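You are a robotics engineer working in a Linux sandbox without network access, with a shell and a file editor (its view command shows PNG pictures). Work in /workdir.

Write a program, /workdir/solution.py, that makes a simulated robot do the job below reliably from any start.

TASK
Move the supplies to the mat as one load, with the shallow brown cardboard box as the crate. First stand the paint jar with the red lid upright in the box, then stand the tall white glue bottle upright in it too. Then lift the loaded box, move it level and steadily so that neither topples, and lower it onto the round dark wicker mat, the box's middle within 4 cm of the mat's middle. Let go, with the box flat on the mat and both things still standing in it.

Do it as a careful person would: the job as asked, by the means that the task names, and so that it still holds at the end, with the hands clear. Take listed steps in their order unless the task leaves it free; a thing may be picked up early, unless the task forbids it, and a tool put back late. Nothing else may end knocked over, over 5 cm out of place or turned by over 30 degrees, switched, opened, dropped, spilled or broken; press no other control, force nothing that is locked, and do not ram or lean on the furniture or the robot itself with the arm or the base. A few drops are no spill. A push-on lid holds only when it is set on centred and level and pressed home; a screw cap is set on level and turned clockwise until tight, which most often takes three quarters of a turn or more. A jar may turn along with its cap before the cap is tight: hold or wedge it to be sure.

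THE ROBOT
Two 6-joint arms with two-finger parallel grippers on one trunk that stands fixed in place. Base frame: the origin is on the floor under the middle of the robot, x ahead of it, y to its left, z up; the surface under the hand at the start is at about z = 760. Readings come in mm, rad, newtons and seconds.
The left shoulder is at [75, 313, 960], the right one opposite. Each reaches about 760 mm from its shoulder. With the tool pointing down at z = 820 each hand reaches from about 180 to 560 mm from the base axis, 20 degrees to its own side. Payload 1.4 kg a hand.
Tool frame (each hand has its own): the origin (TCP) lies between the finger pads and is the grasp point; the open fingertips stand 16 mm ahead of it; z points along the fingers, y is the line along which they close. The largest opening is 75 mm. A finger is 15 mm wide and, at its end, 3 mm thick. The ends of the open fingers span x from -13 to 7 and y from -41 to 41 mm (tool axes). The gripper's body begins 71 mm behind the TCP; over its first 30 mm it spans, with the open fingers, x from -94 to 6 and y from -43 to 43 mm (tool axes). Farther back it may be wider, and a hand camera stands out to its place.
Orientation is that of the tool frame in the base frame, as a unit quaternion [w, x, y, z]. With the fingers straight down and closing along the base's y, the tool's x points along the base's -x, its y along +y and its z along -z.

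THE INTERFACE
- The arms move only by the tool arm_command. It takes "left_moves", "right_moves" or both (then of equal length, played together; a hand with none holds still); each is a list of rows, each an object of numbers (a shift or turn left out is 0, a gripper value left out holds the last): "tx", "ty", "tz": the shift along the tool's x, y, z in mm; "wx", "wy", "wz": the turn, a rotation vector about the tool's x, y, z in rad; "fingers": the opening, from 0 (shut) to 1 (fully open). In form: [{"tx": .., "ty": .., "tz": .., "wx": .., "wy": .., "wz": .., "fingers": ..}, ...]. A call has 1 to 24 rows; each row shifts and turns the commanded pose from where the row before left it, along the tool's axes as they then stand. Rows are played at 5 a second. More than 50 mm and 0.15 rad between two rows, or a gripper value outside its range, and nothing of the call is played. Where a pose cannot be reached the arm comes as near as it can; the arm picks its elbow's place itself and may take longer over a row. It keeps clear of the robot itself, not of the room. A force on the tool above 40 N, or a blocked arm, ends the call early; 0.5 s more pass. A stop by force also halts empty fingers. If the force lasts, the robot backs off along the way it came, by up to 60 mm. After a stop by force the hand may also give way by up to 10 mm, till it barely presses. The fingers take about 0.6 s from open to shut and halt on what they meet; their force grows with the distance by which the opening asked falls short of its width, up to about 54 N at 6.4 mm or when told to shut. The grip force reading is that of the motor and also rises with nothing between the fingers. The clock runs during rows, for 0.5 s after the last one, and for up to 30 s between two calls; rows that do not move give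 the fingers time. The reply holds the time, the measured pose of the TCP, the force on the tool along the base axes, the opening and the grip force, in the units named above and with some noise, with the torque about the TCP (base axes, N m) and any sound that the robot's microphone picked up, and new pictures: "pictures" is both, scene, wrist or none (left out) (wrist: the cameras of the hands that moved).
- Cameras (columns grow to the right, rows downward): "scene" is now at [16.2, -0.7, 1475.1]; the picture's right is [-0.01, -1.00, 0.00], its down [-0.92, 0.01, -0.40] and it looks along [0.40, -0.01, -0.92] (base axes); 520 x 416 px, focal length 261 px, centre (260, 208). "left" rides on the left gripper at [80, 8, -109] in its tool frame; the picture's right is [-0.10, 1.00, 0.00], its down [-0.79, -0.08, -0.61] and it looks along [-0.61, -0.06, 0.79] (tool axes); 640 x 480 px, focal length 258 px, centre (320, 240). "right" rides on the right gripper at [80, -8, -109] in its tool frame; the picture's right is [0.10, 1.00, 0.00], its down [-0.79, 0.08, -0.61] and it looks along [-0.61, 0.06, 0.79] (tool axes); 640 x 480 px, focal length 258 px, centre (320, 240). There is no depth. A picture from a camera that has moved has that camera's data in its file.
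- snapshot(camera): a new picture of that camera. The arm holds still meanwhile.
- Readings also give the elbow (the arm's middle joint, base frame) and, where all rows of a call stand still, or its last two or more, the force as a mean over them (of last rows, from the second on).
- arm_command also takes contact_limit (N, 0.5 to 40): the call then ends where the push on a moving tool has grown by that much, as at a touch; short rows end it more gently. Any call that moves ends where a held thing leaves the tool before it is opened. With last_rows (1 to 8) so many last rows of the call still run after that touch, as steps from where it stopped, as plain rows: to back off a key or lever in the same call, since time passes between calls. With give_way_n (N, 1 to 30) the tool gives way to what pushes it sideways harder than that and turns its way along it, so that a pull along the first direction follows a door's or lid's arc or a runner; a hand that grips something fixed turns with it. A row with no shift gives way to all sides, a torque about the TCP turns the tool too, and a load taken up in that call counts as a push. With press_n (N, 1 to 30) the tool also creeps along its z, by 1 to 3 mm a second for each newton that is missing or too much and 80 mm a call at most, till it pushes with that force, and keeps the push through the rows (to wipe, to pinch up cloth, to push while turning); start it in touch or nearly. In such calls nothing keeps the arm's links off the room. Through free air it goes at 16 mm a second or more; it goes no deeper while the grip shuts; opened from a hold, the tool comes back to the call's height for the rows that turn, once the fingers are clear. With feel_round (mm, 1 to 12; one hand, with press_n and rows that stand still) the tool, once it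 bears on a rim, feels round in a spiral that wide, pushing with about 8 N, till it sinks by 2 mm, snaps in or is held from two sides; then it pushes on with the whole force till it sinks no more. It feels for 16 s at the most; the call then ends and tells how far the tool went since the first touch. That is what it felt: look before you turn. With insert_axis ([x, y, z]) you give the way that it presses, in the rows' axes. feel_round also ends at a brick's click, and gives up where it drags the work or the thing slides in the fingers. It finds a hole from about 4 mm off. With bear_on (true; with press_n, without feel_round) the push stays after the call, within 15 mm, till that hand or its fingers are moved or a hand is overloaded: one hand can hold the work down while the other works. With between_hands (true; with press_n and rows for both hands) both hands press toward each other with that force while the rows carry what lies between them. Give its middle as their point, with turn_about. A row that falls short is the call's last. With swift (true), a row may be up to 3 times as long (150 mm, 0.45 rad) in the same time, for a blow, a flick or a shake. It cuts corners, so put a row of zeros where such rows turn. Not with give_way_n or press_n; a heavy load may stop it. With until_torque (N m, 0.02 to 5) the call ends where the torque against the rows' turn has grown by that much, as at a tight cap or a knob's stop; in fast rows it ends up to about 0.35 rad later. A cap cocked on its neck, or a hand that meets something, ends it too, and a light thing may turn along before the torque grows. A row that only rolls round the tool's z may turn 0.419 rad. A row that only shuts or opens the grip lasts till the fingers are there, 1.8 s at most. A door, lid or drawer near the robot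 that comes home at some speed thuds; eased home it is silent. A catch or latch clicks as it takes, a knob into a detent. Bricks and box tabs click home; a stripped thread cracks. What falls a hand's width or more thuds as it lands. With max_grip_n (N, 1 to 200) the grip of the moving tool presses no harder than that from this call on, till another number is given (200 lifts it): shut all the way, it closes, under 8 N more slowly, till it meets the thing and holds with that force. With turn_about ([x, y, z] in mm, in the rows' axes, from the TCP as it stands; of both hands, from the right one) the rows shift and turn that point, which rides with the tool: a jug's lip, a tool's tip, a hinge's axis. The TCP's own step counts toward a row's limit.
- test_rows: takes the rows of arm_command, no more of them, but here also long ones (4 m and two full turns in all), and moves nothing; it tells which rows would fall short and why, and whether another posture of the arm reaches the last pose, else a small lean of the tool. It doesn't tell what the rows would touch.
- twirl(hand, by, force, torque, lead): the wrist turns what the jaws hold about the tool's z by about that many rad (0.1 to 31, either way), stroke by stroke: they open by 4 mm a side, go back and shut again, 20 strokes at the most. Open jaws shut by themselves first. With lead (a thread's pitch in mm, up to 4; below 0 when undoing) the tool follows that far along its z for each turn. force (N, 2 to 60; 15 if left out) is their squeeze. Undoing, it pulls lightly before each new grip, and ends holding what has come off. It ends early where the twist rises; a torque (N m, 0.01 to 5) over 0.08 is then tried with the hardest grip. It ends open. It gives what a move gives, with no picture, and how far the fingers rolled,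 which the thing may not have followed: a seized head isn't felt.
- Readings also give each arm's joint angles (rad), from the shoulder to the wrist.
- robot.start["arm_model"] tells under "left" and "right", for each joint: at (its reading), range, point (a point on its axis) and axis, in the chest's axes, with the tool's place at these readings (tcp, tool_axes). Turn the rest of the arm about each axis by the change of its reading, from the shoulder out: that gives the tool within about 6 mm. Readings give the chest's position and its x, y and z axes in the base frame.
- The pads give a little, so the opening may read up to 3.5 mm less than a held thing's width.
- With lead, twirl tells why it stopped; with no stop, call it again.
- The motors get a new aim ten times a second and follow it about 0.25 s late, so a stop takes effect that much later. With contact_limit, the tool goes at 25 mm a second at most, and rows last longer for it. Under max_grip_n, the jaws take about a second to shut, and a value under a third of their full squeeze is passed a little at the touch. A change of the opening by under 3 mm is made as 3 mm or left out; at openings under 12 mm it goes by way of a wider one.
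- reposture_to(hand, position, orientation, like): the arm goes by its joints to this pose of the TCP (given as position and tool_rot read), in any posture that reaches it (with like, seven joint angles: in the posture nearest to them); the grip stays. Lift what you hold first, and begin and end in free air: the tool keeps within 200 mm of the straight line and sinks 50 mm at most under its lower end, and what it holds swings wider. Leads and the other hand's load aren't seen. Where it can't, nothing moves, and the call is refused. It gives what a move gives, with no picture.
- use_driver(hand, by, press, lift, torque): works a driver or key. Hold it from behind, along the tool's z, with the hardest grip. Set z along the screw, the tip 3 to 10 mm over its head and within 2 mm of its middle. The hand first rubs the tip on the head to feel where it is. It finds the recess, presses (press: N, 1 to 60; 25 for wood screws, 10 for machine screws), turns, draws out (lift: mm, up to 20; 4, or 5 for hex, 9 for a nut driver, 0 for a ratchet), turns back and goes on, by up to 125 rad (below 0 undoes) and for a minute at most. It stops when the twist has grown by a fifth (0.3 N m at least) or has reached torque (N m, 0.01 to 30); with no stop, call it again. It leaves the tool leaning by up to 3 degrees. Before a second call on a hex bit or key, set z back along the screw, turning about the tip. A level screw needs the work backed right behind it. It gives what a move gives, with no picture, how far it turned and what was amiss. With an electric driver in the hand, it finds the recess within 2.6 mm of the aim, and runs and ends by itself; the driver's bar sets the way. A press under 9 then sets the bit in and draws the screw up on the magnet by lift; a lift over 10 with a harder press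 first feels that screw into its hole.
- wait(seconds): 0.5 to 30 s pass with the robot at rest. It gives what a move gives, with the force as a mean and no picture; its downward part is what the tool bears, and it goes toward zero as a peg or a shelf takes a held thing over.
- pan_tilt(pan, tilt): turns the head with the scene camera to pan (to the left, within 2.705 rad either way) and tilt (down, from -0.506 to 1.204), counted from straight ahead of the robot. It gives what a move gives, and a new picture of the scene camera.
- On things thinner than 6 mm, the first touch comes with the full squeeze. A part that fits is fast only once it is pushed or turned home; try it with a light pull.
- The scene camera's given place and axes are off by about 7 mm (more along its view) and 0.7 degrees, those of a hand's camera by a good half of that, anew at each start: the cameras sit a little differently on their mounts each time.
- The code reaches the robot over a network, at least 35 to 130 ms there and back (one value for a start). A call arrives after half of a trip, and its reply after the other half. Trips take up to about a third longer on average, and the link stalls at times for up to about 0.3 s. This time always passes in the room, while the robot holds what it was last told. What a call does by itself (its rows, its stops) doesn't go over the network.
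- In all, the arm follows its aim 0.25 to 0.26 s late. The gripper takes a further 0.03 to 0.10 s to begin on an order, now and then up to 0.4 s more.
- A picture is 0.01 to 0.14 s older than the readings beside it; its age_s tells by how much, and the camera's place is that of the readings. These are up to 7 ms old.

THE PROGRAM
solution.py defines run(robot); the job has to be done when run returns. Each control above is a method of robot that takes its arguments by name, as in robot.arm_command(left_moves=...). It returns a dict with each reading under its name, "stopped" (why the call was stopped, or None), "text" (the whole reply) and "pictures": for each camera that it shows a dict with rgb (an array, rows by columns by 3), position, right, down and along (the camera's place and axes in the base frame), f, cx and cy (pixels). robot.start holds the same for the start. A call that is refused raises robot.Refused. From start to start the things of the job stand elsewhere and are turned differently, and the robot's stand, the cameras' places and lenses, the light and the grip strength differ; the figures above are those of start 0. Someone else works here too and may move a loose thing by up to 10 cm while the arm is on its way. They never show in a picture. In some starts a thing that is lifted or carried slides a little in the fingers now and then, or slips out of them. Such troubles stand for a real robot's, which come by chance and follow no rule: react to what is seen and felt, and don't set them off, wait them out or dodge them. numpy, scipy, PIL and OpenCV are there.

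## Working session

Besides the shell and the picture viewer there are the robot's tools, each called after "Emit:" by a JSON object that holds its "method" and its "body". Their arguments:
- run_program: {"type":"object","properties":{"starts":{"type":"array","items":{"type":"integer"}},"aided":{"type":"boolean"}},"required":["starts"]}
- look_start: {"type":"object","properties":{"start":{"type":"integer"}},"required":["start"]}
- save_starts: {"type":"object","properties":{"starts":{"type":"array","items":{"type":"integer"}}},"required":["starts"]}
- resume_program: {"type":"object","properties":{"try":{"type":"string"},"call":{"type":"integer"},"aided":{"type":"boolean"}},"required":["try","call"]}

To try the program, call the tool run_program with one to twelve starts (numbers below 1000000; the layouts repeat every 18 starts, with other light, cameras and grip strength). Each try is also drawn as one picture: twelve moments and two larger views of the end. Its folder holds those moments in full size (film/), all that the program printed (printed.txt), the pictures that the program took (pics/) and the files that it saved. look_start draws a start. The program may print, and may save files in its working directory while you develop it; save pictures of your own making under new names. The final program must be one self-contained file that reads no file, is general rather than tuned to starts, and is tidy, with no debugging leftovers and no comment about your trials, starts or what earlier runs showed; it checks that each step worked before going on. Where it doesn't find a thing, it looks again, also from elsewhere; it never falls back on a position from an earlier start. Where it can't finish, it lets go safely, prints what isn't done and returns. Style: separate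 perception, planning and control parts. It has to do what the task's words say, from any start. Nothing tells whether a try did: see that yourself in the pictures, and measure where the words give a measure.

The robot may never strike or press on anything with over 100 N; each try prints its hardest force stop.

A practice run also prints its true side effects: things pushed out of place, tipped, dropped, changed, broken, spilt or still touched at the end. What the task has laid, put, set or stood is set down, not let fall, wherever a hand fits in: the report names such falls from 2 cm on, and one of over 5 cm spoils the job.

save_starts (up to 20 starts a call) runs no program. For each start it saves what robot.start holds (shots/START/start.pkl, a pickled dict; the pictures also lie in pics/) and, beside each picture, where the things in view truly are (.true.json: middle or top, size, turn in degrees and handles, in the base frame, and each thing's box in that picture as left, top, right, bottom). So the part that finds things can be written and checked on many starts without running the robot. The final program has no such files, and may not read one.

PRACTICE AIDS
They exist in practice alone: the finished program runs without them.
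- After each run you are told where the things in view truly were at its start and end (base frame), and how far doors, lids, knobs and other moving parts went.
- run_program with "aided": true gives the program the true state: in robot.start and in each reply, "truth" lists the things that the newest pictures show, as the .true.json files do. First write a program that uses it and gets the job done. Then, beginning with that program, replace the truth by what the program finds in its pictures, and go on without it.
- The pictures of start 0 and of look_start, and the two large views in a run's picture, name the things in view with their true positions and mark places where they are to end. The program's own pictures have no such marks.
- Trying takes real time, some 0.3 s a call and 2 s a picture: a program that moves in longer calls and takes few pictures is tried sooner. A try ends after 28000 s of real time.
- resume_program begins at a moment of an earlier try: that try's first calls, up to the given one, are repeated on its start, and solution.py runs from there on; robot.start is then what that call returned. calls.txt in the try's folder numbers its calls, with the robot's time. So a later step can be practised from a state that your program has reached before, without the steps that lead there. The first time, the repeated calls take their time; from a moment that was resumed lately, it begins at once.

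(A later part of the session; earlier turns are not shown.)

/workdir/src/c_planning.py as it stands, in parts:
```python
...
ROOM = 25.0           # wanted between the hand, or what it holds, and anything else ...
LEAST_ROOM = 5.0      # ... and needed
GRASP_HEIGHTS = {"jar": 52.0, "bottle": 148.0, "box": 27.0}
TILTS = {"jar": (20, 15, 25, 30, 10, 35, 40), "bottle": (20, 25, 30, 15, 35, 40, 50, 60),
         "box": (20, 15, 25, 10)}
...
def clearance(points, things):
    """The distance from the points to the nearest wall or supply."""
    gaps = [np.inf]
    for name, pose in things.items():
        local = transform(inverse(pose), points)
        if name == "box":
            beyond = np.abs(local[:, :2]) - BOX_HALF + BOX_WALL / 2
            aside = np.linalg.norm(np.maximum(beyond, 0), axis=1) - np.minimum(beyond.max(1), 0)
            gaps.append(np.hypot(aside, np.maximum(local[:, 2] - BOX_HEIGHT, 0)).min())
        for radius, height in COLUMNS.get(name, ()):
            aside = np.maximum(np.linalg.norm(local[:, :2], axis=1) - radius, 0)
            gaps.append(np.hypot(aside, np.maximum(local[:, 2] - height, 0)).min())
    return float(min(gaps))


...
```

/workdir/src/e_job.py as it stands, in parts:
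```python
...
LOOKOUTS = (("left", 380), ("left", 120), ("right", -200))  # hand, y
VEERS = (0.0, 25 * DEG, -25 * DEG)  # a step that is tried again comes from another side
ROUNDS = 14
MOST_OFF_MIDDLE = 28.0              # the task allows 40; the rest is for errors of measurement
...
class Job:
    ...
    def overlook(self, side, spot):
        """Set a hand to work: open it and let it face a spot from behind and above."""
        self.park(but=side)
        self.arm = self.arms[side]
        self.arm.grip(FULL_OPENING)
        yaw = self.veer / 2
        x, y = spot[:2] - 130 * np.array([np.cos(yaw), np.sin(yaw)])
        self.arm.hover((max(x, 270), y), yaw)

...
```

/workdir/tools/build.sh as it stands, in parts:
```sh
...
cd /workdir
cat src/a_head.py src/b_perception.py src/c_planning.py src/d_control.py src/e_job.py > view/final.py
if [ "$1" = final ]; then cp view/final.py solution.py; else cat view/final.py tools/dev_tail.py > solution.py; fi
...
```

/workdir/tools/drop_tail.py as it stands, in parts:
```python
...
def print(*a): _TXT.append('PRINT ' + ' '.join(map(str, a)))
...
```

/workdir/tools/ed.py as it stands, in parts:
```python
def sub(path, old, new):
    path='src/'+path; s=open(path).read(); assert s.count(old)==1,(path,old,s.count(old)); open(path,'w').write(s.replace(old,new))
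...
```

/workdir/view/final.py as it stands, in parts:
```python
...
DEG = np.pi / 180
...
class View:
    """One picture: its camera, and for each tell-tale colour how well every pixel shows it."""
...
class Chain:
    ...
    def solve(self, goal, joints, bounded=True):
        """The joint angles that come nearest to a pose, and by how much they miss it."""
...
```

View /workdir/view/a.png

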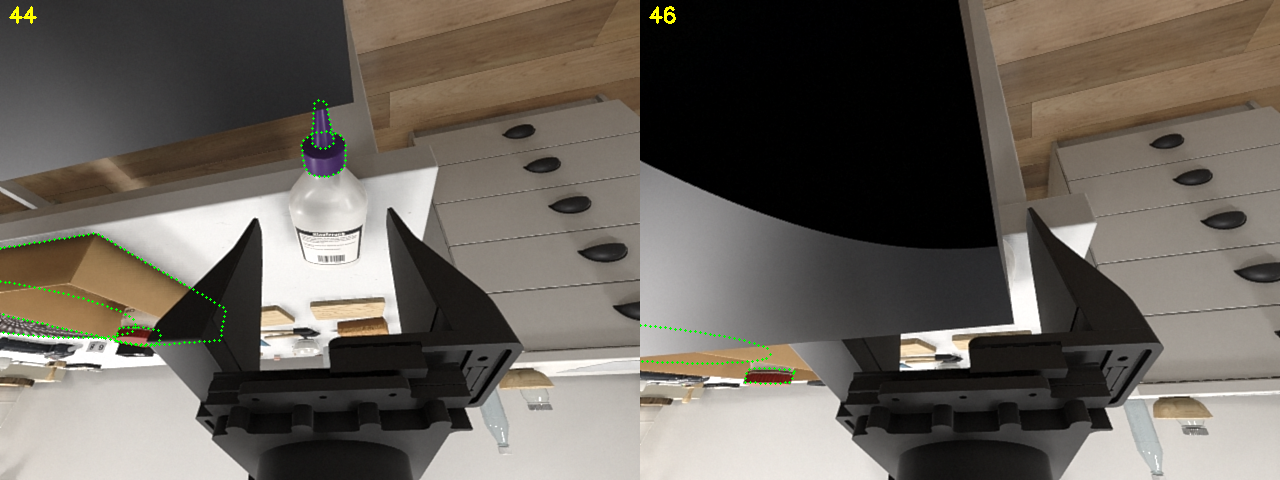

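```bash
cd /workdir; python - <<'E'
import pickle
exec(open('/workdir/view/final.py').read())
np.set_printoptions(precision=0,suppress=True)
L=pickle.load(open('runs/034_start326/log.pkl','rb'))
A=np.zeros((3,3));b=np.zeros(3)
for i,px in((44,(352,103)),(46,(372,323))):
    v=View(L[i][2]['pictures']['left']); C=L[i][4]['camera']; d=C[:3,:3]@np.r_[np.array(px)-v.centre,v.focal]; d/=np.linalg.norm(d)
    P=np.eye(3)-np.outer(d,d); A+=P; b+=P@C[:3,3]; print('cam',C[:3,3],'tilt',np.arcsin(-C[2,2])/DEG)
print('corner',np.linalg.solve(A,b))
# head view of start 0: plate corners at that height
st=pickle.load(open('shots/0/start.pkl','rb')); v=View(st['pictures']['scene']); z=np.linalg.solve(A,b)[2]
for px in((62,258),(448,251)):
    d=v.camera[:3,:3]@np.r_[np.array(px)-v.centre,v.focal]; print(v.camera[:3,3]+d*(z-v.camera[2,3])/d[2])
E
```

```text
cam [123. 435. 924.] tilt 32.2768274816325
cam [121. 439. 867.] tilt 32.232047046863194
corner [163. 437. 857.]
[161. 469. 857.]
[ 166. -457.  857.]
```

```bash
cd /workdir; python tools/t_plan.py | sed 's/ [0-9.]*s$//' > view/plan_before.txt; python - <<'E'
import sys; sys.path.insert(0,'tools')
from ed import *
sub('c_planning.py','''    """The distance from the points to the nearest wall or supply."""
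    gaps = [np.inf]
''','''    """The distance from the points to the nearest wall or supply, or to the robot's plate."""
    gaps = [np.linalg.norm(np.maximum(points[:, [0, 2]] - PLATE_EDGE, 0), axis=1).min()]
''')
sub('c_planning.py','''LEAST_ROOM = 5.0      # ... and needed
''','''LEAST_ROOM = 5.0      # ... and needed
PLATE_EDGE = (166.0, 858.0)  # x, z: the upper front edge of the plate that bears the arms
''')
sub('e_job.py','''VEERS = (0.0, 25 * DEG, -25 * DEG)  # a step that is tried again comes from another side
''','''VEERS = (0.0, 25 * DEG, -25 * DEG)  # a step that is tried again comes from another side ...
STANDOFFS = (130.0, 40.0, 85.0)     # ... and looks from another distance
''')
sub('e_job.py','''        yaw = self.veer / 2
        x, y = spot[:2] - 130 * np.array([np.cos(yaw), np.sin(yaw)])
''','''        yaw, standoff = self.veer / 2, STANDOFFS[self.setbacks % len(STANDOFFS)]
        x, y = spot[:2] - standoff * np.array([np.cos(yaw), np.sin(yaw)])
''')
E
tools/build.sh; python tools/t_plan.py | sed 's/ [0-9.]*s$//' > view/plan_after.txt; diff <(sed 's/ cl [0-9]*//g' view/plan_before.txt) <(sed 's/ cl [0-9]*//g' view/plan_after.txt) | cut -c1-200; grep -o 'pinch.*' view/plan_after.txt | awk '{printf "%s ", $NF}'; cat tools/t_moved.py | head -30
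```

```text
1337 view/final.py
5c5
<  4 | jar yaw  -11 tilt 20 -> [ 55. -10.] yaw  -35 z 90 sw 0 | bottle yaw    8 tilt 20 -> [-79.  24.] yaw  -41 z 90 sw 0 | pinch -37 tilt 20 e 6.8 7.2
---
>  4 | jar yaw  -26 tilt 20 -> [ 55. -10.] yaw  -35 z 90 sw 0 | bottle yaw    8 tilt 20 -> [-79.  24.] yaw  -41 z 90 sw 0 | pinch -37 tilt 20 e 6.8 7.2
16c16
< 15 | jar yaw  -27 tilt 20 -> [ 55. -10.] yaw  -38 z 90 sw 0 | bottle yaw   -9 tilt 20 -> [-79.  24.] yaw  -47 z 90 sw 0 | pinch -37 tilt 20 e 6.6 5.9
---
> 15 | jar yaw  -57 tilt 20 -> [ 55. -10.] yaw  -38 z 90 sw 0 | bottle yaw   -9 tilt 20 -> [-79.  24.] yaw  -47 z 90 sw 0 | pinch -37 tilt 20 e 6.6 5.9
45 54 54 52 54 54 54 54 54 54 54 17 54 54 54 52 54 54 import pickle,time,sys
exec(open('view/final.py').read())
np.set_printoptions(precision=0,suppress=True,linewidth=180,sign=' ')
L=pickle.load(open('view/layouts.pkl','rb'))
rng=np.random.default_rng(int(sys.argv[2]) if len(sys.argv)>2 else 0)
who=sys.argv[1]; fails=0; total=0; tmax=0
for s in range(18):
    st=pickle.load(open(f'shots/{s}/start.pkl','rb')); l=Chain(st,'left'); r=Chain(st,'right')
    for rep in range(3):
        for _ in range(100):
            th={n:upright([x,y,760],((yaw+90)%180-90)*DEG*(n=='box')) for n,(x,y,yaw) in L[s].items()}
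            a=rng.uniform(0,2*np.pi); d=rng.uniform(60,100)*np.array([np.cos(a),np.sin(a)])
            th[who][:2,3]+=d
            if th[who][0,3]>240+{'box':110,'mat':160}.get(who,0) and all(clearance(transform(th[n],SHAPES[n].solid),without(th,n))>10 and not in_box(th,n) for n in SUPPLIES): break
        out=f'{s:2d} {th[who][:2,3]}'; t0=time.time(); bad=False; total+=1
        for n in SUPPLIES:
            g=plan_grasps(l,th,n,0); p=plan_place(l,th,n,g)
            if p is None: out+=f' {n} NONE ({len(g)} grasps)'; bad=True; th[n]=th['box']@upright(SLOTS[n]); continue
            cl=clearance(transform(th[n]@p[0],hand_points(75)),without(th,n))
            if cl<12: out+=f' {n} tight {cl:.0f}'; bad=True
            ro=plan_route(l,th,n,p[0],th[n],th['box']@p[1])
            if ro is None: out+=f' {n} NO ROUTE'; bad=True
            th[n]=th['box']@p[1]
        goal=upright(th['mat'][:3,3]+[0,0,8],heading(th['box']))
        p=plan_pinch(r,th,-1,goal)
        if p is None: out+=f' NO PINCH box {th["box"][:2,3]} mat {th["mat"][:2,3]} start-only R {plan_pinch(r,th,-1,th["box"]) is not None} L {plan_pinch(l,th,1,th["box"]) is not None}'; bad=True
        tmax=max(tmax,time.time()-t0)
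        if bad: print(out,'%.1fs'%(time.time()-t0)); fails+=1
print(who,fails,'of',total,'tmax %.1f'%tmax)
```

```bash
cd /workdir && ls && ls src tools && wc -l src/*.py && cp -r src view/src_v18 && cat tools/build.sh
```

```text
__pycache__
pics
runs
shots
solution.py
src
start0
tools
view
src:
a_head.py
b_perception.py
c_planning.py
d_control.py
e_job.py

tools:
base_dev.py
build.sh
calib.py
cls.py
col.py
collect.py
d_fallen.py
dev_tail.py
dims.py
drop.py
drop_tail.py
ed.py
fingers.py
kin.py
list.py
mk_carry.py
show.py
stiff.py
sumup.sh
t_carry.py
t_cls.py
t_fallen.py
t_fallen2.py
t_false.py
t_hover.py
t_moved.py
t_plan.py
t_recover.py
t_replay.py
t_search.py
t_surv.py
t_tilt.py
t_trim.py
t_tuck.py
t_two.py
t_wrist.py
tip_tail.py
vis.py
z_fallen.py
zoom.py
  185 src/a_head.py
  404 src/b_perception.py
  266 src/c_planning.py
  158 src/d_control.py
  324 src/e_job.py
 1337 total
#!/bin/bash
cd /workdir
cat src/a_head.py src/b_perception.py src/c_planning.py src/d_control.py src/e_job.py > view/final.py
if [ "$1" = final ]; then cp view/final.py solution.py; else cat view/final.py tools/dev_tail.py > solution.py; fi
python -m py_compile solution.py && wc -l view/final.py
```

```bash
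cd /workdir && cat src/a_head.py src/b_perception.py
```

```text
"""Stand the paint jar and the glue bottle in the box, then carry the box onto the mat.

The head camera finds the four things. Each hand then fits their known outlines in its own
pictures, which tells both where they are and where the hand truly is. The left hand loads
the box; the right hand pinches a long wall and carries it. After every step, and after
anything unexpected, the table is surveyed again and the next step follows from what is seen.

Lengths are in mm, angles in rad, and a pose is a 4 x 4 matrix in the base frame.
"""

from dataclasses import dataclass, field
from itertools import product

import cv2
import numpy as np
from scipy.linalg import block_diag
from scipy.spatial.transform import Rotation

TABLE_Z = 760.0
DEG = np.pi / 180


class Setback(Exception):
    """A step did not go as planned; the job goes on from a fresh look."""


# ======================================================================================
# Geometry
# ======================================================================================

def rotation(vector):
    return cv2.Rodrigues(np.asarray(vector, float))[0]


def make_pose(place, axes=None):
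    pose = np.eye(4)
    pose[:3, 3] = place
    if axes is not None:
        pose[:3, :3] = axes
    return pose


def transform(pose, points):
    return np.asarray(points, float) @ pose[:3, :3].T + pose[:3, 3]


def inverse(pose):
    return make_pose(-pose[:3, :3].T @ pose[:3, 3], pose[:3, :3].T)


def nudged(pose, step):
    """The pose shifted by step[:3] and turned about its own origin by step[3:]."""
    return make_pose(pose[:3, 3] + step[:3], rotation(step[3:]) @ pose[:3, :3])


def step_between(start, end):
    turn = Rotation.from_matrix(end[:3, :3] @ start[:3, :3].T).as_rotvec()
    return np.r_[end[:3, 3] - start[:3, 3], turn]


def raised(pose, height):
    return make_pose(pose[:3, 3] + [0, 0, height], pose[:3, :3])


def at_height(pose, z):
    return raised(pose, z - pose[2, 3])


def distance(a, b):
    return float(np.linalg.norm(a[:3, 3] - b[:3, 3]))


def heading(pose):
    return float(np.arctan2(pose[1, 0], pose[0, 0]))


def lean(pose):
    """The angle between a thing's own up and the vertical."""
    return float(np.arccos(np.clip(pose[2, 2], -1, 1)))


def stands(pose):
    return lean(pose) < 10 * DEG


def upright(place, yaw=0.0):
    return make_pose(place, rotation([0, 0, yaw]))


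def tool_pose(place, yaw, tilt):
    """A hand whose fingers point down, tilted forward toward the direction yaw."""
    return make_pose(place, rotation([0, 0, yaw]) @ rotation([0, np.pi - tilt, 0]))


def facing(tool):
    """The yaw of a hand."""
    return float(np.arctan2(-tool[0, 1], tool[1, 1]))


def ring(radius, z, count=40):
    angle = np.arange(count) * 2 * np.pi / count
    return np.c_[radius * np.cos(angle), radius * np.sin(angle), np.full(count, float(z))]


def rings(*profile, count=40):
    return np.vstack([ring(radius, z, count) for radius, z in profile])


def grid(xs, ys, zs):
    return np.array(list(product(xs, ys, zs)), float)


def without(things, *names):
    return {name: value for name, value in things.items() if name not in names}


# ======================================================================================
# The things, each in its own frame with the origin under the middle of its foot
# ======================================================================================

@dataclass
class Shape:
    """What a thing looks like."""
    parts: list                # (colour, corners of a convex part, roughness of its edge)
    solid: np.ndarray = None   # corners of all of it, for what it hides
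    colour: str = None         # the colour by which a search knows it
    inside: np.ndarray = None  # points that must show that colour ...
    low: np.ndarray = None     # ... and pairs of points around it, one of which must not
    high: np.ndarray = None
    pitch: float = 6.0         # spacing of the places tried in a search
    yaws: tuple = (0.0,)
    share: float = 0.6         # of its outline that has to show; glare may wash out the rest


BOX_HALF = np.array([140.0, 85.0])
BOX_HEIGHT, BOX_FLOOR, BOX_WALL = 60.0, 4.0, 3.0
MAT_RADIUS, MAT_HEIGHT = 195.0, 8.0
PROFILES = {  # (radius, z); the oval bottle is taken at its widest
    "jar": [(31, 0), (31, 68)],
    "bottle": [(33, 0), (33, 100), (13, 131), (14.5, 148), (7, 150), (3, 175)],
}
WEIGHTS = {"jar": 2.0, "bottle": 2.8, "box": 0.8}  # newtons
CENTRES = {"jar": (0, 0, 34), "bottle": (0, 0, 60), "box": (0, 0, 18)}
CAP_MIDDLE = np.array([0, 0, 140.0])  # of the bottle
SUPPLIES = ("jar", "bottle")


def box_border(margin, z):
    x, y = BOX_HALF + margin
    return np.r_[grid(np.linspace(-120, 120, 6), (-y, y), [z]),
                 grid((-x, x), np.linspace(-65, 65, 4), [z])]


BOX_CORNERS = grid(np.linspace(-140, 140, 8), np.linspace(-85, 85, 5), (0, BOX_HEIGHT))
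MAT_CORNERS = rings((MAT_RADIUS, 1), (MAT_RADIUS, 6), count=64)
SHAPES = {
    "box": Shape(
        [("card", BOX_CORNERS, 0.3)], BOX_CORNERS, "card",
        np.r_[box_border(-14, BOX_HEIGHT), grid((-70, 0, 70), (-25, 25), [BOX_HEIGHT])],
        box_border(22, 0), box_border(22, BOX_HEIGHT),
        pitch=14.0, yaws=tuple(np.arange(-90, 90, 6) * DEG)),
    "mat": Shape(
        [("dim", MAT_CORNERS, 2.5)], MAT_CORNERS, "wicker",
        ring(175, 6, 24), ring(220, 0, 24), ring(220, 8, 24), pitch=12.0),
    "jar": Shape(
        [("red", rings((30.3, 53), (30.3, 68)), 0.3)], rings(*PROFILES["jar"]), "red",
        np.r_[ring(20, 68, 8), [[0, 0, 68]]], ring(44, 53, 10), ring(44, 68, 10), share=0.4),
    "bottle": Shape(
        [("purple", rings((14.4, 132.8), (14.4, 147.7), count=24), 0.3),
         ("purple", rings((7.2, 150), (3.2, 175), count=12), 0.3)],
        rings(*PROFILES["bottle"], count=16), "purple",
        np.r_[ring(7, 141, 4), grid([0], [0], (148, 157, 165))],
        np.r_[ring(27, 133, 8), grid([0], [0], (198, 206, 214))],
        np.r_[ring(27, 148, 8), grid([0], [0], (198, 206, 214))], pitch=4.0),
}
BOTTLE_TRUNK = Shape([], rings(*PROFILES["bottle"][:3], count=16))  # hides the cap from below

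FULL_OPENING = 75.0
FINGER = np.array([  # corners of one finger in the tool frame, y counted outward from its pad
    [6.4, 0, 15], [6.5, 2.5, 14.8], [-4.7, 0, 14.6], [6.5, 7, -11.1], [-21, 0, -4],
    [6.5, 23.1, -50], [6.5, 23, -70.7], [-65, 0, -72]])


def finger_corners(opening):
    return [FINGER * [1, side, 1] + [0, side * opening / 2, 0] for side in (-1, 1)]


# ======================================================================================
# Perception
# ======================================================================================

def ramp(value, zero, one):
    return np.clip((value - zero) / (one - zero), 0, 1)


def sample(image, pixels):
    flat = np.clip(pixels, -1e4, 1e4).astype(np.float32)
    return cv2.remap(image, flat[..., 0], flat[..., 1], cv2.INTER_LINEAR,
                     borderMode=cv2.BORDER_REPLICATE)


class View:
    """One picture: its camera, and for each tell-tale colour how well every pixel shows it."""

    def __init__(self, picture):
        u, _, vt = np.linalg.svd(np.array([picture[k] for k in ("right", "down", "along")]).T)
        self.camera = make_pose(picture["position"], u @ vt)
        self.focal = picture["f"]
        self.centre = np.array([picture["cx"], picture["cy"]]) - 0.5
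        self.size = np.array(picture["rgb"].shape[1::-1])
        rgb = cv2.GaussianBlur(picture["rgb"].astype(np.float32), (0, 0), 0.7)
        self.colour = (rgb + 3) / (self._white(rgb) + 3)
        self.shows = self._classified(self.colour, burnt=ramp(rgb[..., 0], 240, 250))
        self.blocked = np.zeros(self.size[::-1], np.uint8)  # by the hand or what it holds

    @staticmethod
    def _white(rgb):
        """The picture's own white, taken from the brighter grey pixels."""
        pixels = rgb[::3, ::3].reshape(-1, 3) + 1
        grey = pixels[pixels.min(1) > 0.72 * pixels.max(1)]
        tinted = grey[grey.max(1) < 251]
        if len(tinted) < 100:
            return np.percentile(pixels, 75, axis=0).astype(np.float32)
        tint = np.median(tinted[tinted.sum(1) >= np.median(tinted.sum(1))], axis=0)
        return tint / tint.mean() * np.percentile(grey.mean(1), 75)

    @staticmethod
    def _classified(colour, burnt):
        def ratios(image):
            red, green, blue = np.moveaxis(np.log(image), 2, 0)
            return red - green, green - blue, image.mean(2)

        rg, gb, light = ratios(colour)
        soft_rg, soft_gb, soft_light = ratios(cv2.GaussianBlur(colour, (0, 0), 2))
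        matt = cv2.morphologyEx(light, cv2.MORPH_OPEN, np.ones((5, 5)))  # without highlights
        lit = ramp(light, 0.06, 0.1)
        dim = ramp(matt, 0.68, 0.5) * ramp(np.abs(soft_gb), 0.22, 0.15)
        return {
            "card": (ramp(gb, 0.18, 0.3) * np.maximum(ramp(rg, 0.08, 0.15), burnt)
                     * ramp(rg - gb, 0.2, 0.05) * ramp(light, 0.1, 0.16)),
            "red": ramp(rg - np.abs(gb), 0.15, 0.4) * lit,
            "purple": ramp(-gb, 0.14, 0.35) * ramp(rg, 0.04, 0.15) * lit,
            "wicker": (dim * ramp(soft_light, 0.1, 0.15)
                       * ramp(soft_rg, 0.02, 0.07) * ramp(soft_rg, 0.4, 0.3)),
            "dim": dim,
            "dark": -np.log(light + 0.05),
        }

    def project(self, points):
        """The pixels of points in the base frame, and their depths."""
        local = transform(inverse(self.camera), points)
        depth = local[..., 2]
        return local[..., :2] / np.maximum(depth, 1)[..., None] * self.focal + self.centre, depth

    def contains(self, pixels, margin=4):
        return ((pixels > margin) & (pixels < self.size - 1 - margin)).all(-1)

    def paint(self, mask, corners, border=5):
        """Mark in the mask what a convex solid covers."""
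        pixels, depth = self.project(corners)
        if (depth > 10).sum() >= 3:
            hull = cv2.convexHull(np.rint(pixels[depth > 10].clip(-5e3, 5e3)).astype(np.int32))
            cv2.fillConvexPoly(mask, hull, 1)
            cv2.polylines(mask, [hull], True, 1, border)

    def outline(self, corners, gap=4.0):
        """Points along the silhouette of a convex solid, and its outward normals there."""
        pixels, depth = self.project(corners)
        ahead = np.flatnonzero(depth > 10)
        if len(ahead) < 3:
            return np.zeros((0, 3)), np.zeros((0, 2))
        first = ahead[cv2.convexHull(pixels[ahead].astype(np.float32), returnPoints=False)[:, 0]]
        second = np.roll(first, -1)
        along = pixels[second] - pixels[first]
        length = np.linalg.norm(along, axis=1) + 1e-9
        normals = np.c_[along[:, 1], -along[:, 0]] / length[:, None]
        normals *= np.sign(((pixels[first] - pixels[first].mean(0)) * normals).sum())
        travelled = np.r_[0, np.cumsum(length)]
        marks = np.arange(gap / 2, travelled[-1], gap)
        side = np.searchsorted(travelled, marks) - 1
        share = (marks - travelled[side]) / length[side]
        a, b = first[side], second[side]
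        share = (share * depth[a] / (share * depth[a] + (1 - share) * depth[b]))[:, None]
        return corners[a] * (1 - share) + corners[b] * share, normals[side]

    def edges(self, colour, pixels, normals, reach):
        """Where the colour ends near each pixel, sought along its normal, and if it does."""
        def line(middle, offsets):
            return middle[:, None] + offsets[None, :, None] * normals[:, None]

        offsets = np.arange(-reach - 4, reach + 5.0)
        shown = sample(self.shows[colour], line(pixels, offsets))
        drop = (shown[:, :-8] + shown[:, 1:-7] + shown[:, 2:-6]
                - shown[:, 6:-2] - shown[:, 7:-1] - shown[:, 8:]) / 3
        drop += 0.1 * (shown[:, 3:-5] - shown[:, 5:-3])
        offsets = offsets[4:-4]
        best = np.argmax(drop * (1 - 0.3 * np.abs(offsets) / reach), axis=1)
        rough = pixels + offsets[best, None] * normals

        fine = np.arange(-3, 3.01, 0.5)
        profile = sample(self.colour, line(rough, fine))
        change = np.einsum("ijk,ik->ij", np.diff(profile, axis=1), profile[:, -1] - profile[:, 0])
        weight = np.maximum(change, 0) ** 3 + 1e-12
        shift = weight @ (fine[1:] + fine[:-1]) / 2 / weight.sum(1)
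        return rough + shift[:, None] * normals, drop[np.arange(len(best)), best] > 0.5


@dataclass
class Body:
    """A shape to be fitted in a picture, starting from where it is believed to be."""
    shape: Shape
    pose: np.ndarray
    doubt: np.ndarray          # how far its shift and turn may be off
    hidden_by: list = field(default_factory=list)
    visible: int = 0           # points of its outline that are in view
    matched: int = 0           # those that lie on an edge of its colour

    @property
    def agreement(self):
        return self.matched / max(self.visible, 1)

    @property
    def found(self):
        return self.matched >= max(4, self.shape.share * self.visible - 2)


def doubt(across, up=0.0, tilt=0.0, yaw=0.0):
    return np.diag(np.array([across, across, up, tilt, tilt, yaw], float))


HEAD_DOUBT = doubt(7, 9, 0.7 * DEG, 0.7 * DEG)
HAND_DOUBT = doubt(4, 2, DEG, DEG)             # shortly after the hand was last located ...
WIDE_DOUBT = doubt(12, 12, 4 * DEG, 4 * DEG)   # ... and after a long way


def trace(view, body, reach):
    """Pair points of a body's outline with edges in the picture."""
    hidden = view.blocked.copy()
    for other in body.hidden_by:
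        view.paint(hidden, transform(other.pose, other.shape.solid))
    body.visible = 0
    pairs = []
    for colour, corners, roughness in body.shape.parts:
        covered = hidden.copy()
        for other_colour, other, _ in body.shape.parts:
            if other_colour == colour and other is not corners:
                view.paint(covered, transform(body.pose, other), border=1)
        points, normals = view.outline(transform(body.pose, corners))
        pixels, depth = view.project(points)
        clear = view.contains(pixels)
        if clear.any():
            clear &= sample(covered, (pixels + normals)[None])[0] == 0
        if not clear.any():
            continue
        body.visible += int(clear.sum())
        edge, good = view.edges(colour, pixels[clear], normals[clear], reach)
        good &= view.contains(edge) & (sample(hidden, edge[None])[0] == 0)
        slack = np.hypot(1, roughness * view.focal / depth[clear])
        local = transform(inverse(body.pose), points[clear])
        pairs.append(np.c_[local, normals[clear], edge, slack][good])
    return np.vstack(pairs + [np.zeros((0, 8))])


def misfit(view, body, pairs):
    """How far each traced point lies from its edge, and how that changes as it moves."""
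    points, normals, slack = transform(body.pose, pairs[:, :3]), pairs[:, 3:5], pairs[:, 7]
    pixels, depth = view.project(points)
    error = ((pixels - pairs[:, 5:7]) * normals).sum(1) / slack
    slope = np.c_[view.focal * normals, -((pixels - view.centre) * normals).sum(1)]
    return points, error, slope @ view.camera[:3, :3].T / (np.maximum(depth, 1) * slack)[:, None]


def align(view, camera_doubt, bodies, reaches):
    """Move the camera and the bodies, within their doubts, until outlines and edges agree."""
    spread = block_diag(camera_doubt, *(body.doubt for body in bodies))
    camera, poses = view.camera, [body.pose for body in bodies]
    state = np.zeros(len(spread))
    for reach in reaches:
        traces = [trace(view, body, reach) for body in bodies]
        for turn in range(4):
            scale = max(reach / (3 + 1.2 * turn), 0.6)
            normal, pull = np.eye(len(state)), state.copy()
            for index, (body, pairs) in enumerate(zip(bodies, traces), 1):
                points, error, slope = misfit(view, body, pairs)
                rows = np.zeros((len(error), len(state)))
                rows[:, 6 * index:6 * index + 6] = np.c_[
                    slope, np.cross(points - body.pose[:3, 3], slope)]
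                rows[:, :6] = -np.c_[slope, np.cross(points - view.camera[:3, 3], slope)]
                rows = rows @ spread
                weight = 1 / (1 + (error / scale) ** 2) / (2 * scale) ** 2
                normal += rows.T @ (rows * weight[:, None])
                pull += rows.T @ (weight * error)
                body.matched = int((np.abs(error) < 1.5).sum())
            state -= np.linalg.solve(normal, pull)
            steps = (spread @ state).reshape(-1, 6)
            view.camera = nudged(camera, steps[0])
            for body, pose, step in zip(bodies, poses, steps[1:]):
                body.pose = nudged(pose, step)


def search(view, shape, xs, ys, z):
    """The upright pose within the x and y ranges at which a shape shows best, and how well."""
    places = grid(np.arange(*xs, shape.pitch), np.arange(*ys, shape.pitch), [z])
    shows = view.shows[shape.colour] * (view.blocked == 0)
    shows = cv2.GaussianBlur(shows.astype(np.float32), (0, 0), 0.8)

    def probe(points, yaw):
        pixels, depth = view.project(places[:, None] + points @ rotation([0, 0, yaw]).T)
        column, row = np.moveaxis(np.clip(np.rint(pixels), 0, view.size - 1).astype(int), 2, 0)
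        return shows[row, column] * (view.contains(pixels, 0) & (depth > 10))

    best, best_score = None, -1.0
    for yaw in shape.yaws:
        around = np.minimum(probe(shape.low, yaw), probe(shape.high, yaw))
        score = probe(shape.inside, yaw).mean(1) - around.mean(1)
        if score.max() > best_score:
            best, best_score = upright(places[score.argmax()], yaw), float(score.max())
    return best, best_score


def fit_fingers(view, tool, opening):
    """The tool's pose as its camera sees the fingers, and how many points bear that out."""
    parts = [("dark", corners[span], 0.1) for corners in finger_corners(opening)
             for span in (slice(0, 5), slice(3, 8))]
    body = Body(Shape(parts), tool, doubt(4, 4))
    align(view, doubt(0), [body], (18, 10, 5, 3, 3))
    return (body.pose, body.matched) if body.matched >= 80 else (tool, 0)


def mask_gripper(view, tool, opening):
    for corners in finger_corners(opening) + [grid((-94, 8), (-46, 46), (-62, -100))]:
        view.paint(view.blocked, transform(tool, corners))


def fit_load(view, tool, held):
    """How the held things have slid between the pads, as a pose in the tool frame, or None."""
    parts = [(colour, transform(pose, corners), roughness)
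             for name, pose in held.items() for colour, corners, roughness in SHAPES[name].parts]
    shape = Shape(parts, share=min(SHAPES[name].share for name in held))
    axes = block_diag(tool[:3, :3], tool[:3, :3])
    play, swing = (axes @ np.diag([4, 1, 5, DEG, turn * DEG, DEG / 3]) for turn in (2, 10))
    bodies = [Body(shape, raised(tool, -sag), play) for sag in (0, 0, 15, 30, 42)]
    if list(held) == ["bottle"]:  # it hangs by its cap and may have swung
        bodies += [Body(shape, tool @ make_pose([0, 0, 0], rotation([0, turn * DEG, 0])), swing)
                   for turn in (-15, 15)]
    align(view, doubt(0), bodies[:1], (8, 5, 3, 3))
    if bodies[0].agreement < 0.8:
        for body in bodies[1:]:
            align(view, doubt(0), [body], (28, 18, 10, 5, 3))
    best = max(bodies, key=lambda body: body.agreement + 0.12 * (body is bodies[0]))
    return inverse(tool) @ best.pose if best.found else None


def in_box(things, name):
    return bool((np.abs(transform(inverse(things["box"]), things[name][:3, 3])[:2])
                 < BOX_HALF).all())


def has_moved(name, old, new):
    mark = SHAPES[name].inside.mean(0)
    return bool(np.linalg.norm(transform(new, mark) - transform(old, mark)) > 15
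                or np.linalg.norm(step_between(old, new)[3:]) > 10 * DEG)


def share_on_mat(things, name):
    """How much of a thing's foot lies over the mat."""
    if "mat" not in things or name == "mat":
        return 0.0
    foot = transform(things[name], box_border(-10, 0) if name == "box" else ring(20, 0, 8))
    return float((np.linalg.norm((foot - things["mat"][:3, 3])[:, :2], axis=1) < MAT_RADIUS).mean())


def rested(things, name):
    """A thing's pose, put at the height of what it stands on."""
    if name in SUPPLIES and "box" in things and in_box(things, name):
        return at_height(things[name], things["box"][2, 3] + BOX_FLOOR)
    share = share_on_mat(things, name)
    return at_height(things[name], TABLE_Z + MAT_HEIGHT * (0 if share == 0 else max(share, 0.5)))


def bodies_of(view, things, across):
    """The things as bodies to fit, each with its doubt and with those that may hide it."""
    bodies = {}
    for name, pose in things.items():
        unsure = doubt(across, yaw=2 * DEG * (name == "box"))
        if not stands(pose):
            unsure += doubt(0, 1, 5 * DEG, 5 * DEG)
        elif 0 < share_on_mat(things, name) < 1 or lean(pose) > 0.5 * DEG:
            unsure += doubt(0, 3, 2 * DEG)
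        bodies[name] = Body(SHAPES[name], pose, unsure)

    def rank(name):
        away = np.linalg.norm((things[name] - view.camera)[:2, 3])
        return {"mat": 2, "box": 1}.get(name, 0), away

    for name, body in bodies.items():
        body.hidden_by = [bodies[other] for other in things if rank(other) < rank(name)]
        if name == "bottle" and (inverse(body.pose) @ view.camera)[2, 3] < CAP_MIDDLE[2]:
            body.hidden_by.append(Body(BOTTLE_TRUNK, body.pose, doubt(0)))
    return bodies


def seek_standing(view, things, name, span):
    xs, ys, z = (150, 760), (-620, 640), TABLE_Z
    if span:
        x, y, z = things[name][:3, 3]
        xs, ys = (x - span, x + span), (y - span, y + span)
    pose, score = search(view, SHAPES[name], xs, ys, z)
    partly_seen = span and name not in SUPPLIES
    if score < (0.15 if partly_seen else 0.5):
        return None
    things = {**things, name: pose}
    things[name] = rested(things, name)
    body = bodies_of(view, things, 12)[name]
    align(view, doubt(0), [body], (14, 8, 5, 3))
    sure = body.matched >= max(50, 0.75 * body.visible) if partly_seen else body.found
    return body.pose if sure else None


def seek_fallen(view, things):
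    """The pose of a bottle that leans or lies, from its cap in a close picture, or None."""
    shape, eye = SHAPES["bottle"], view.camera[:3, 3]
    shown = ((view.shows[shape.colour] > 0.5) & (view.blocked == 0)).astype(np.uint8)
    _, labels, stats, middles = cv2.connectedComponentsWithStats(shown)

    def overlap(pose, patch):
        covered = np.zeros_like(shown)
        for _, corners, _ in shape.parts:
            view.paint(covered, transform(pose, corners), border=1)
        return np.count_nonzero(covered & patch) / np.count_nonzero(covered | patch)

    def postures(ray):
        for tilt, yaw in product(np.arange(15, 91, 7.5) * DEG, np.arange(0, 360, 15) * DEG):
            axes = rotation([0, 0, yaw]) @ rotation([0, tilt, 0])
            cap = axes @ shape.inside.mean(0)
            z = TABLE_Z + BOX_FLOOR + 21 * np.sin(tilt) + cap[2]
            yield make_pose(eye + ray * (z - eye[2]) / ray[2] - cap, axes)

    best, best_score = None, 0.75
    for label in 1 + np.flatnonzero(stats[1:, cv2.CC_STAT_AREA] > 120):
        ray = view.camera[:3, :3] @ np.r_[middles[label] - view.centre, view.focal]
        if ray[2] > -0.35 * np.linalg.norm(ray):  # too far off to be on the table
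            continue
        patch = (labels == label).astype(np.uint8)
        for pose in sorted(postures(ray), key=lambda pose: -overlap(pose, patch))[:10]:
            body = bodies_of(view, {**things, "bottle": pose}, 12)["bottle"]
            align(view, doubt(0), [body], (8, 5, 3, 3))
            score = (overlap(body.pose, patch) + body.agreement) / 2
            if score > best_score and not stands(body.pose):
                best, best_score = body.pose, score
    return best


def seek(view, things, name, span=None):
    """Search a picture for one thing, around its last place or all over the table."""
    pose = seek_standing(view, things, name, span)
    return seek_fallen(view, things) if pose is None and name == "bottle" else pose


def fit_things(view, camera_doubt, things):
    """Fit the camera and the things to a picture; in wide doubt the big things go first."""
    bodies = bodies_of(view, things, 4)
    if camera_doubt is WIDE_DOUBT:
        align(view, camera_doubt, list(without(bodies, *SUPPLIES).values()), (36, 24, 12, 6))
    align(view, camera_doubt, list(bodies.values()), (14, 8, 5, 3, 3))
    return bodies


def observe(view, things, *camera_doubts):
    """The things that a picture shows, at their places; one that has moved is sought anew."""
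    camera, attempts = view.camera, []
    for camera_doubt in camera_doubts:
        view.camera = camera
        bodies = fit_things(view, camera_doubt, things)
        strays = [name for name, body in bodies.items() if body.visible >= 8 and not body.found]
        if not strays:
            break
        attempts.append((strays, camera_doubt))
    else:
        strays, camera_doubt = min(attempts, key=lambda attempt: len(attempt[0]))
        view.camera = camera
        steady = without(things, *strays)
        fit_things(view, camera_doubt, steady)
        for name in strays:
            pose = seek(view, things, name, span=130)
            if pose is not None:
                steady[name] = pose
        bodies = fit_things(view, camera_doubts[0], steady)
    return {name: body.pose for name, body in bodies.items() if body.found}
```

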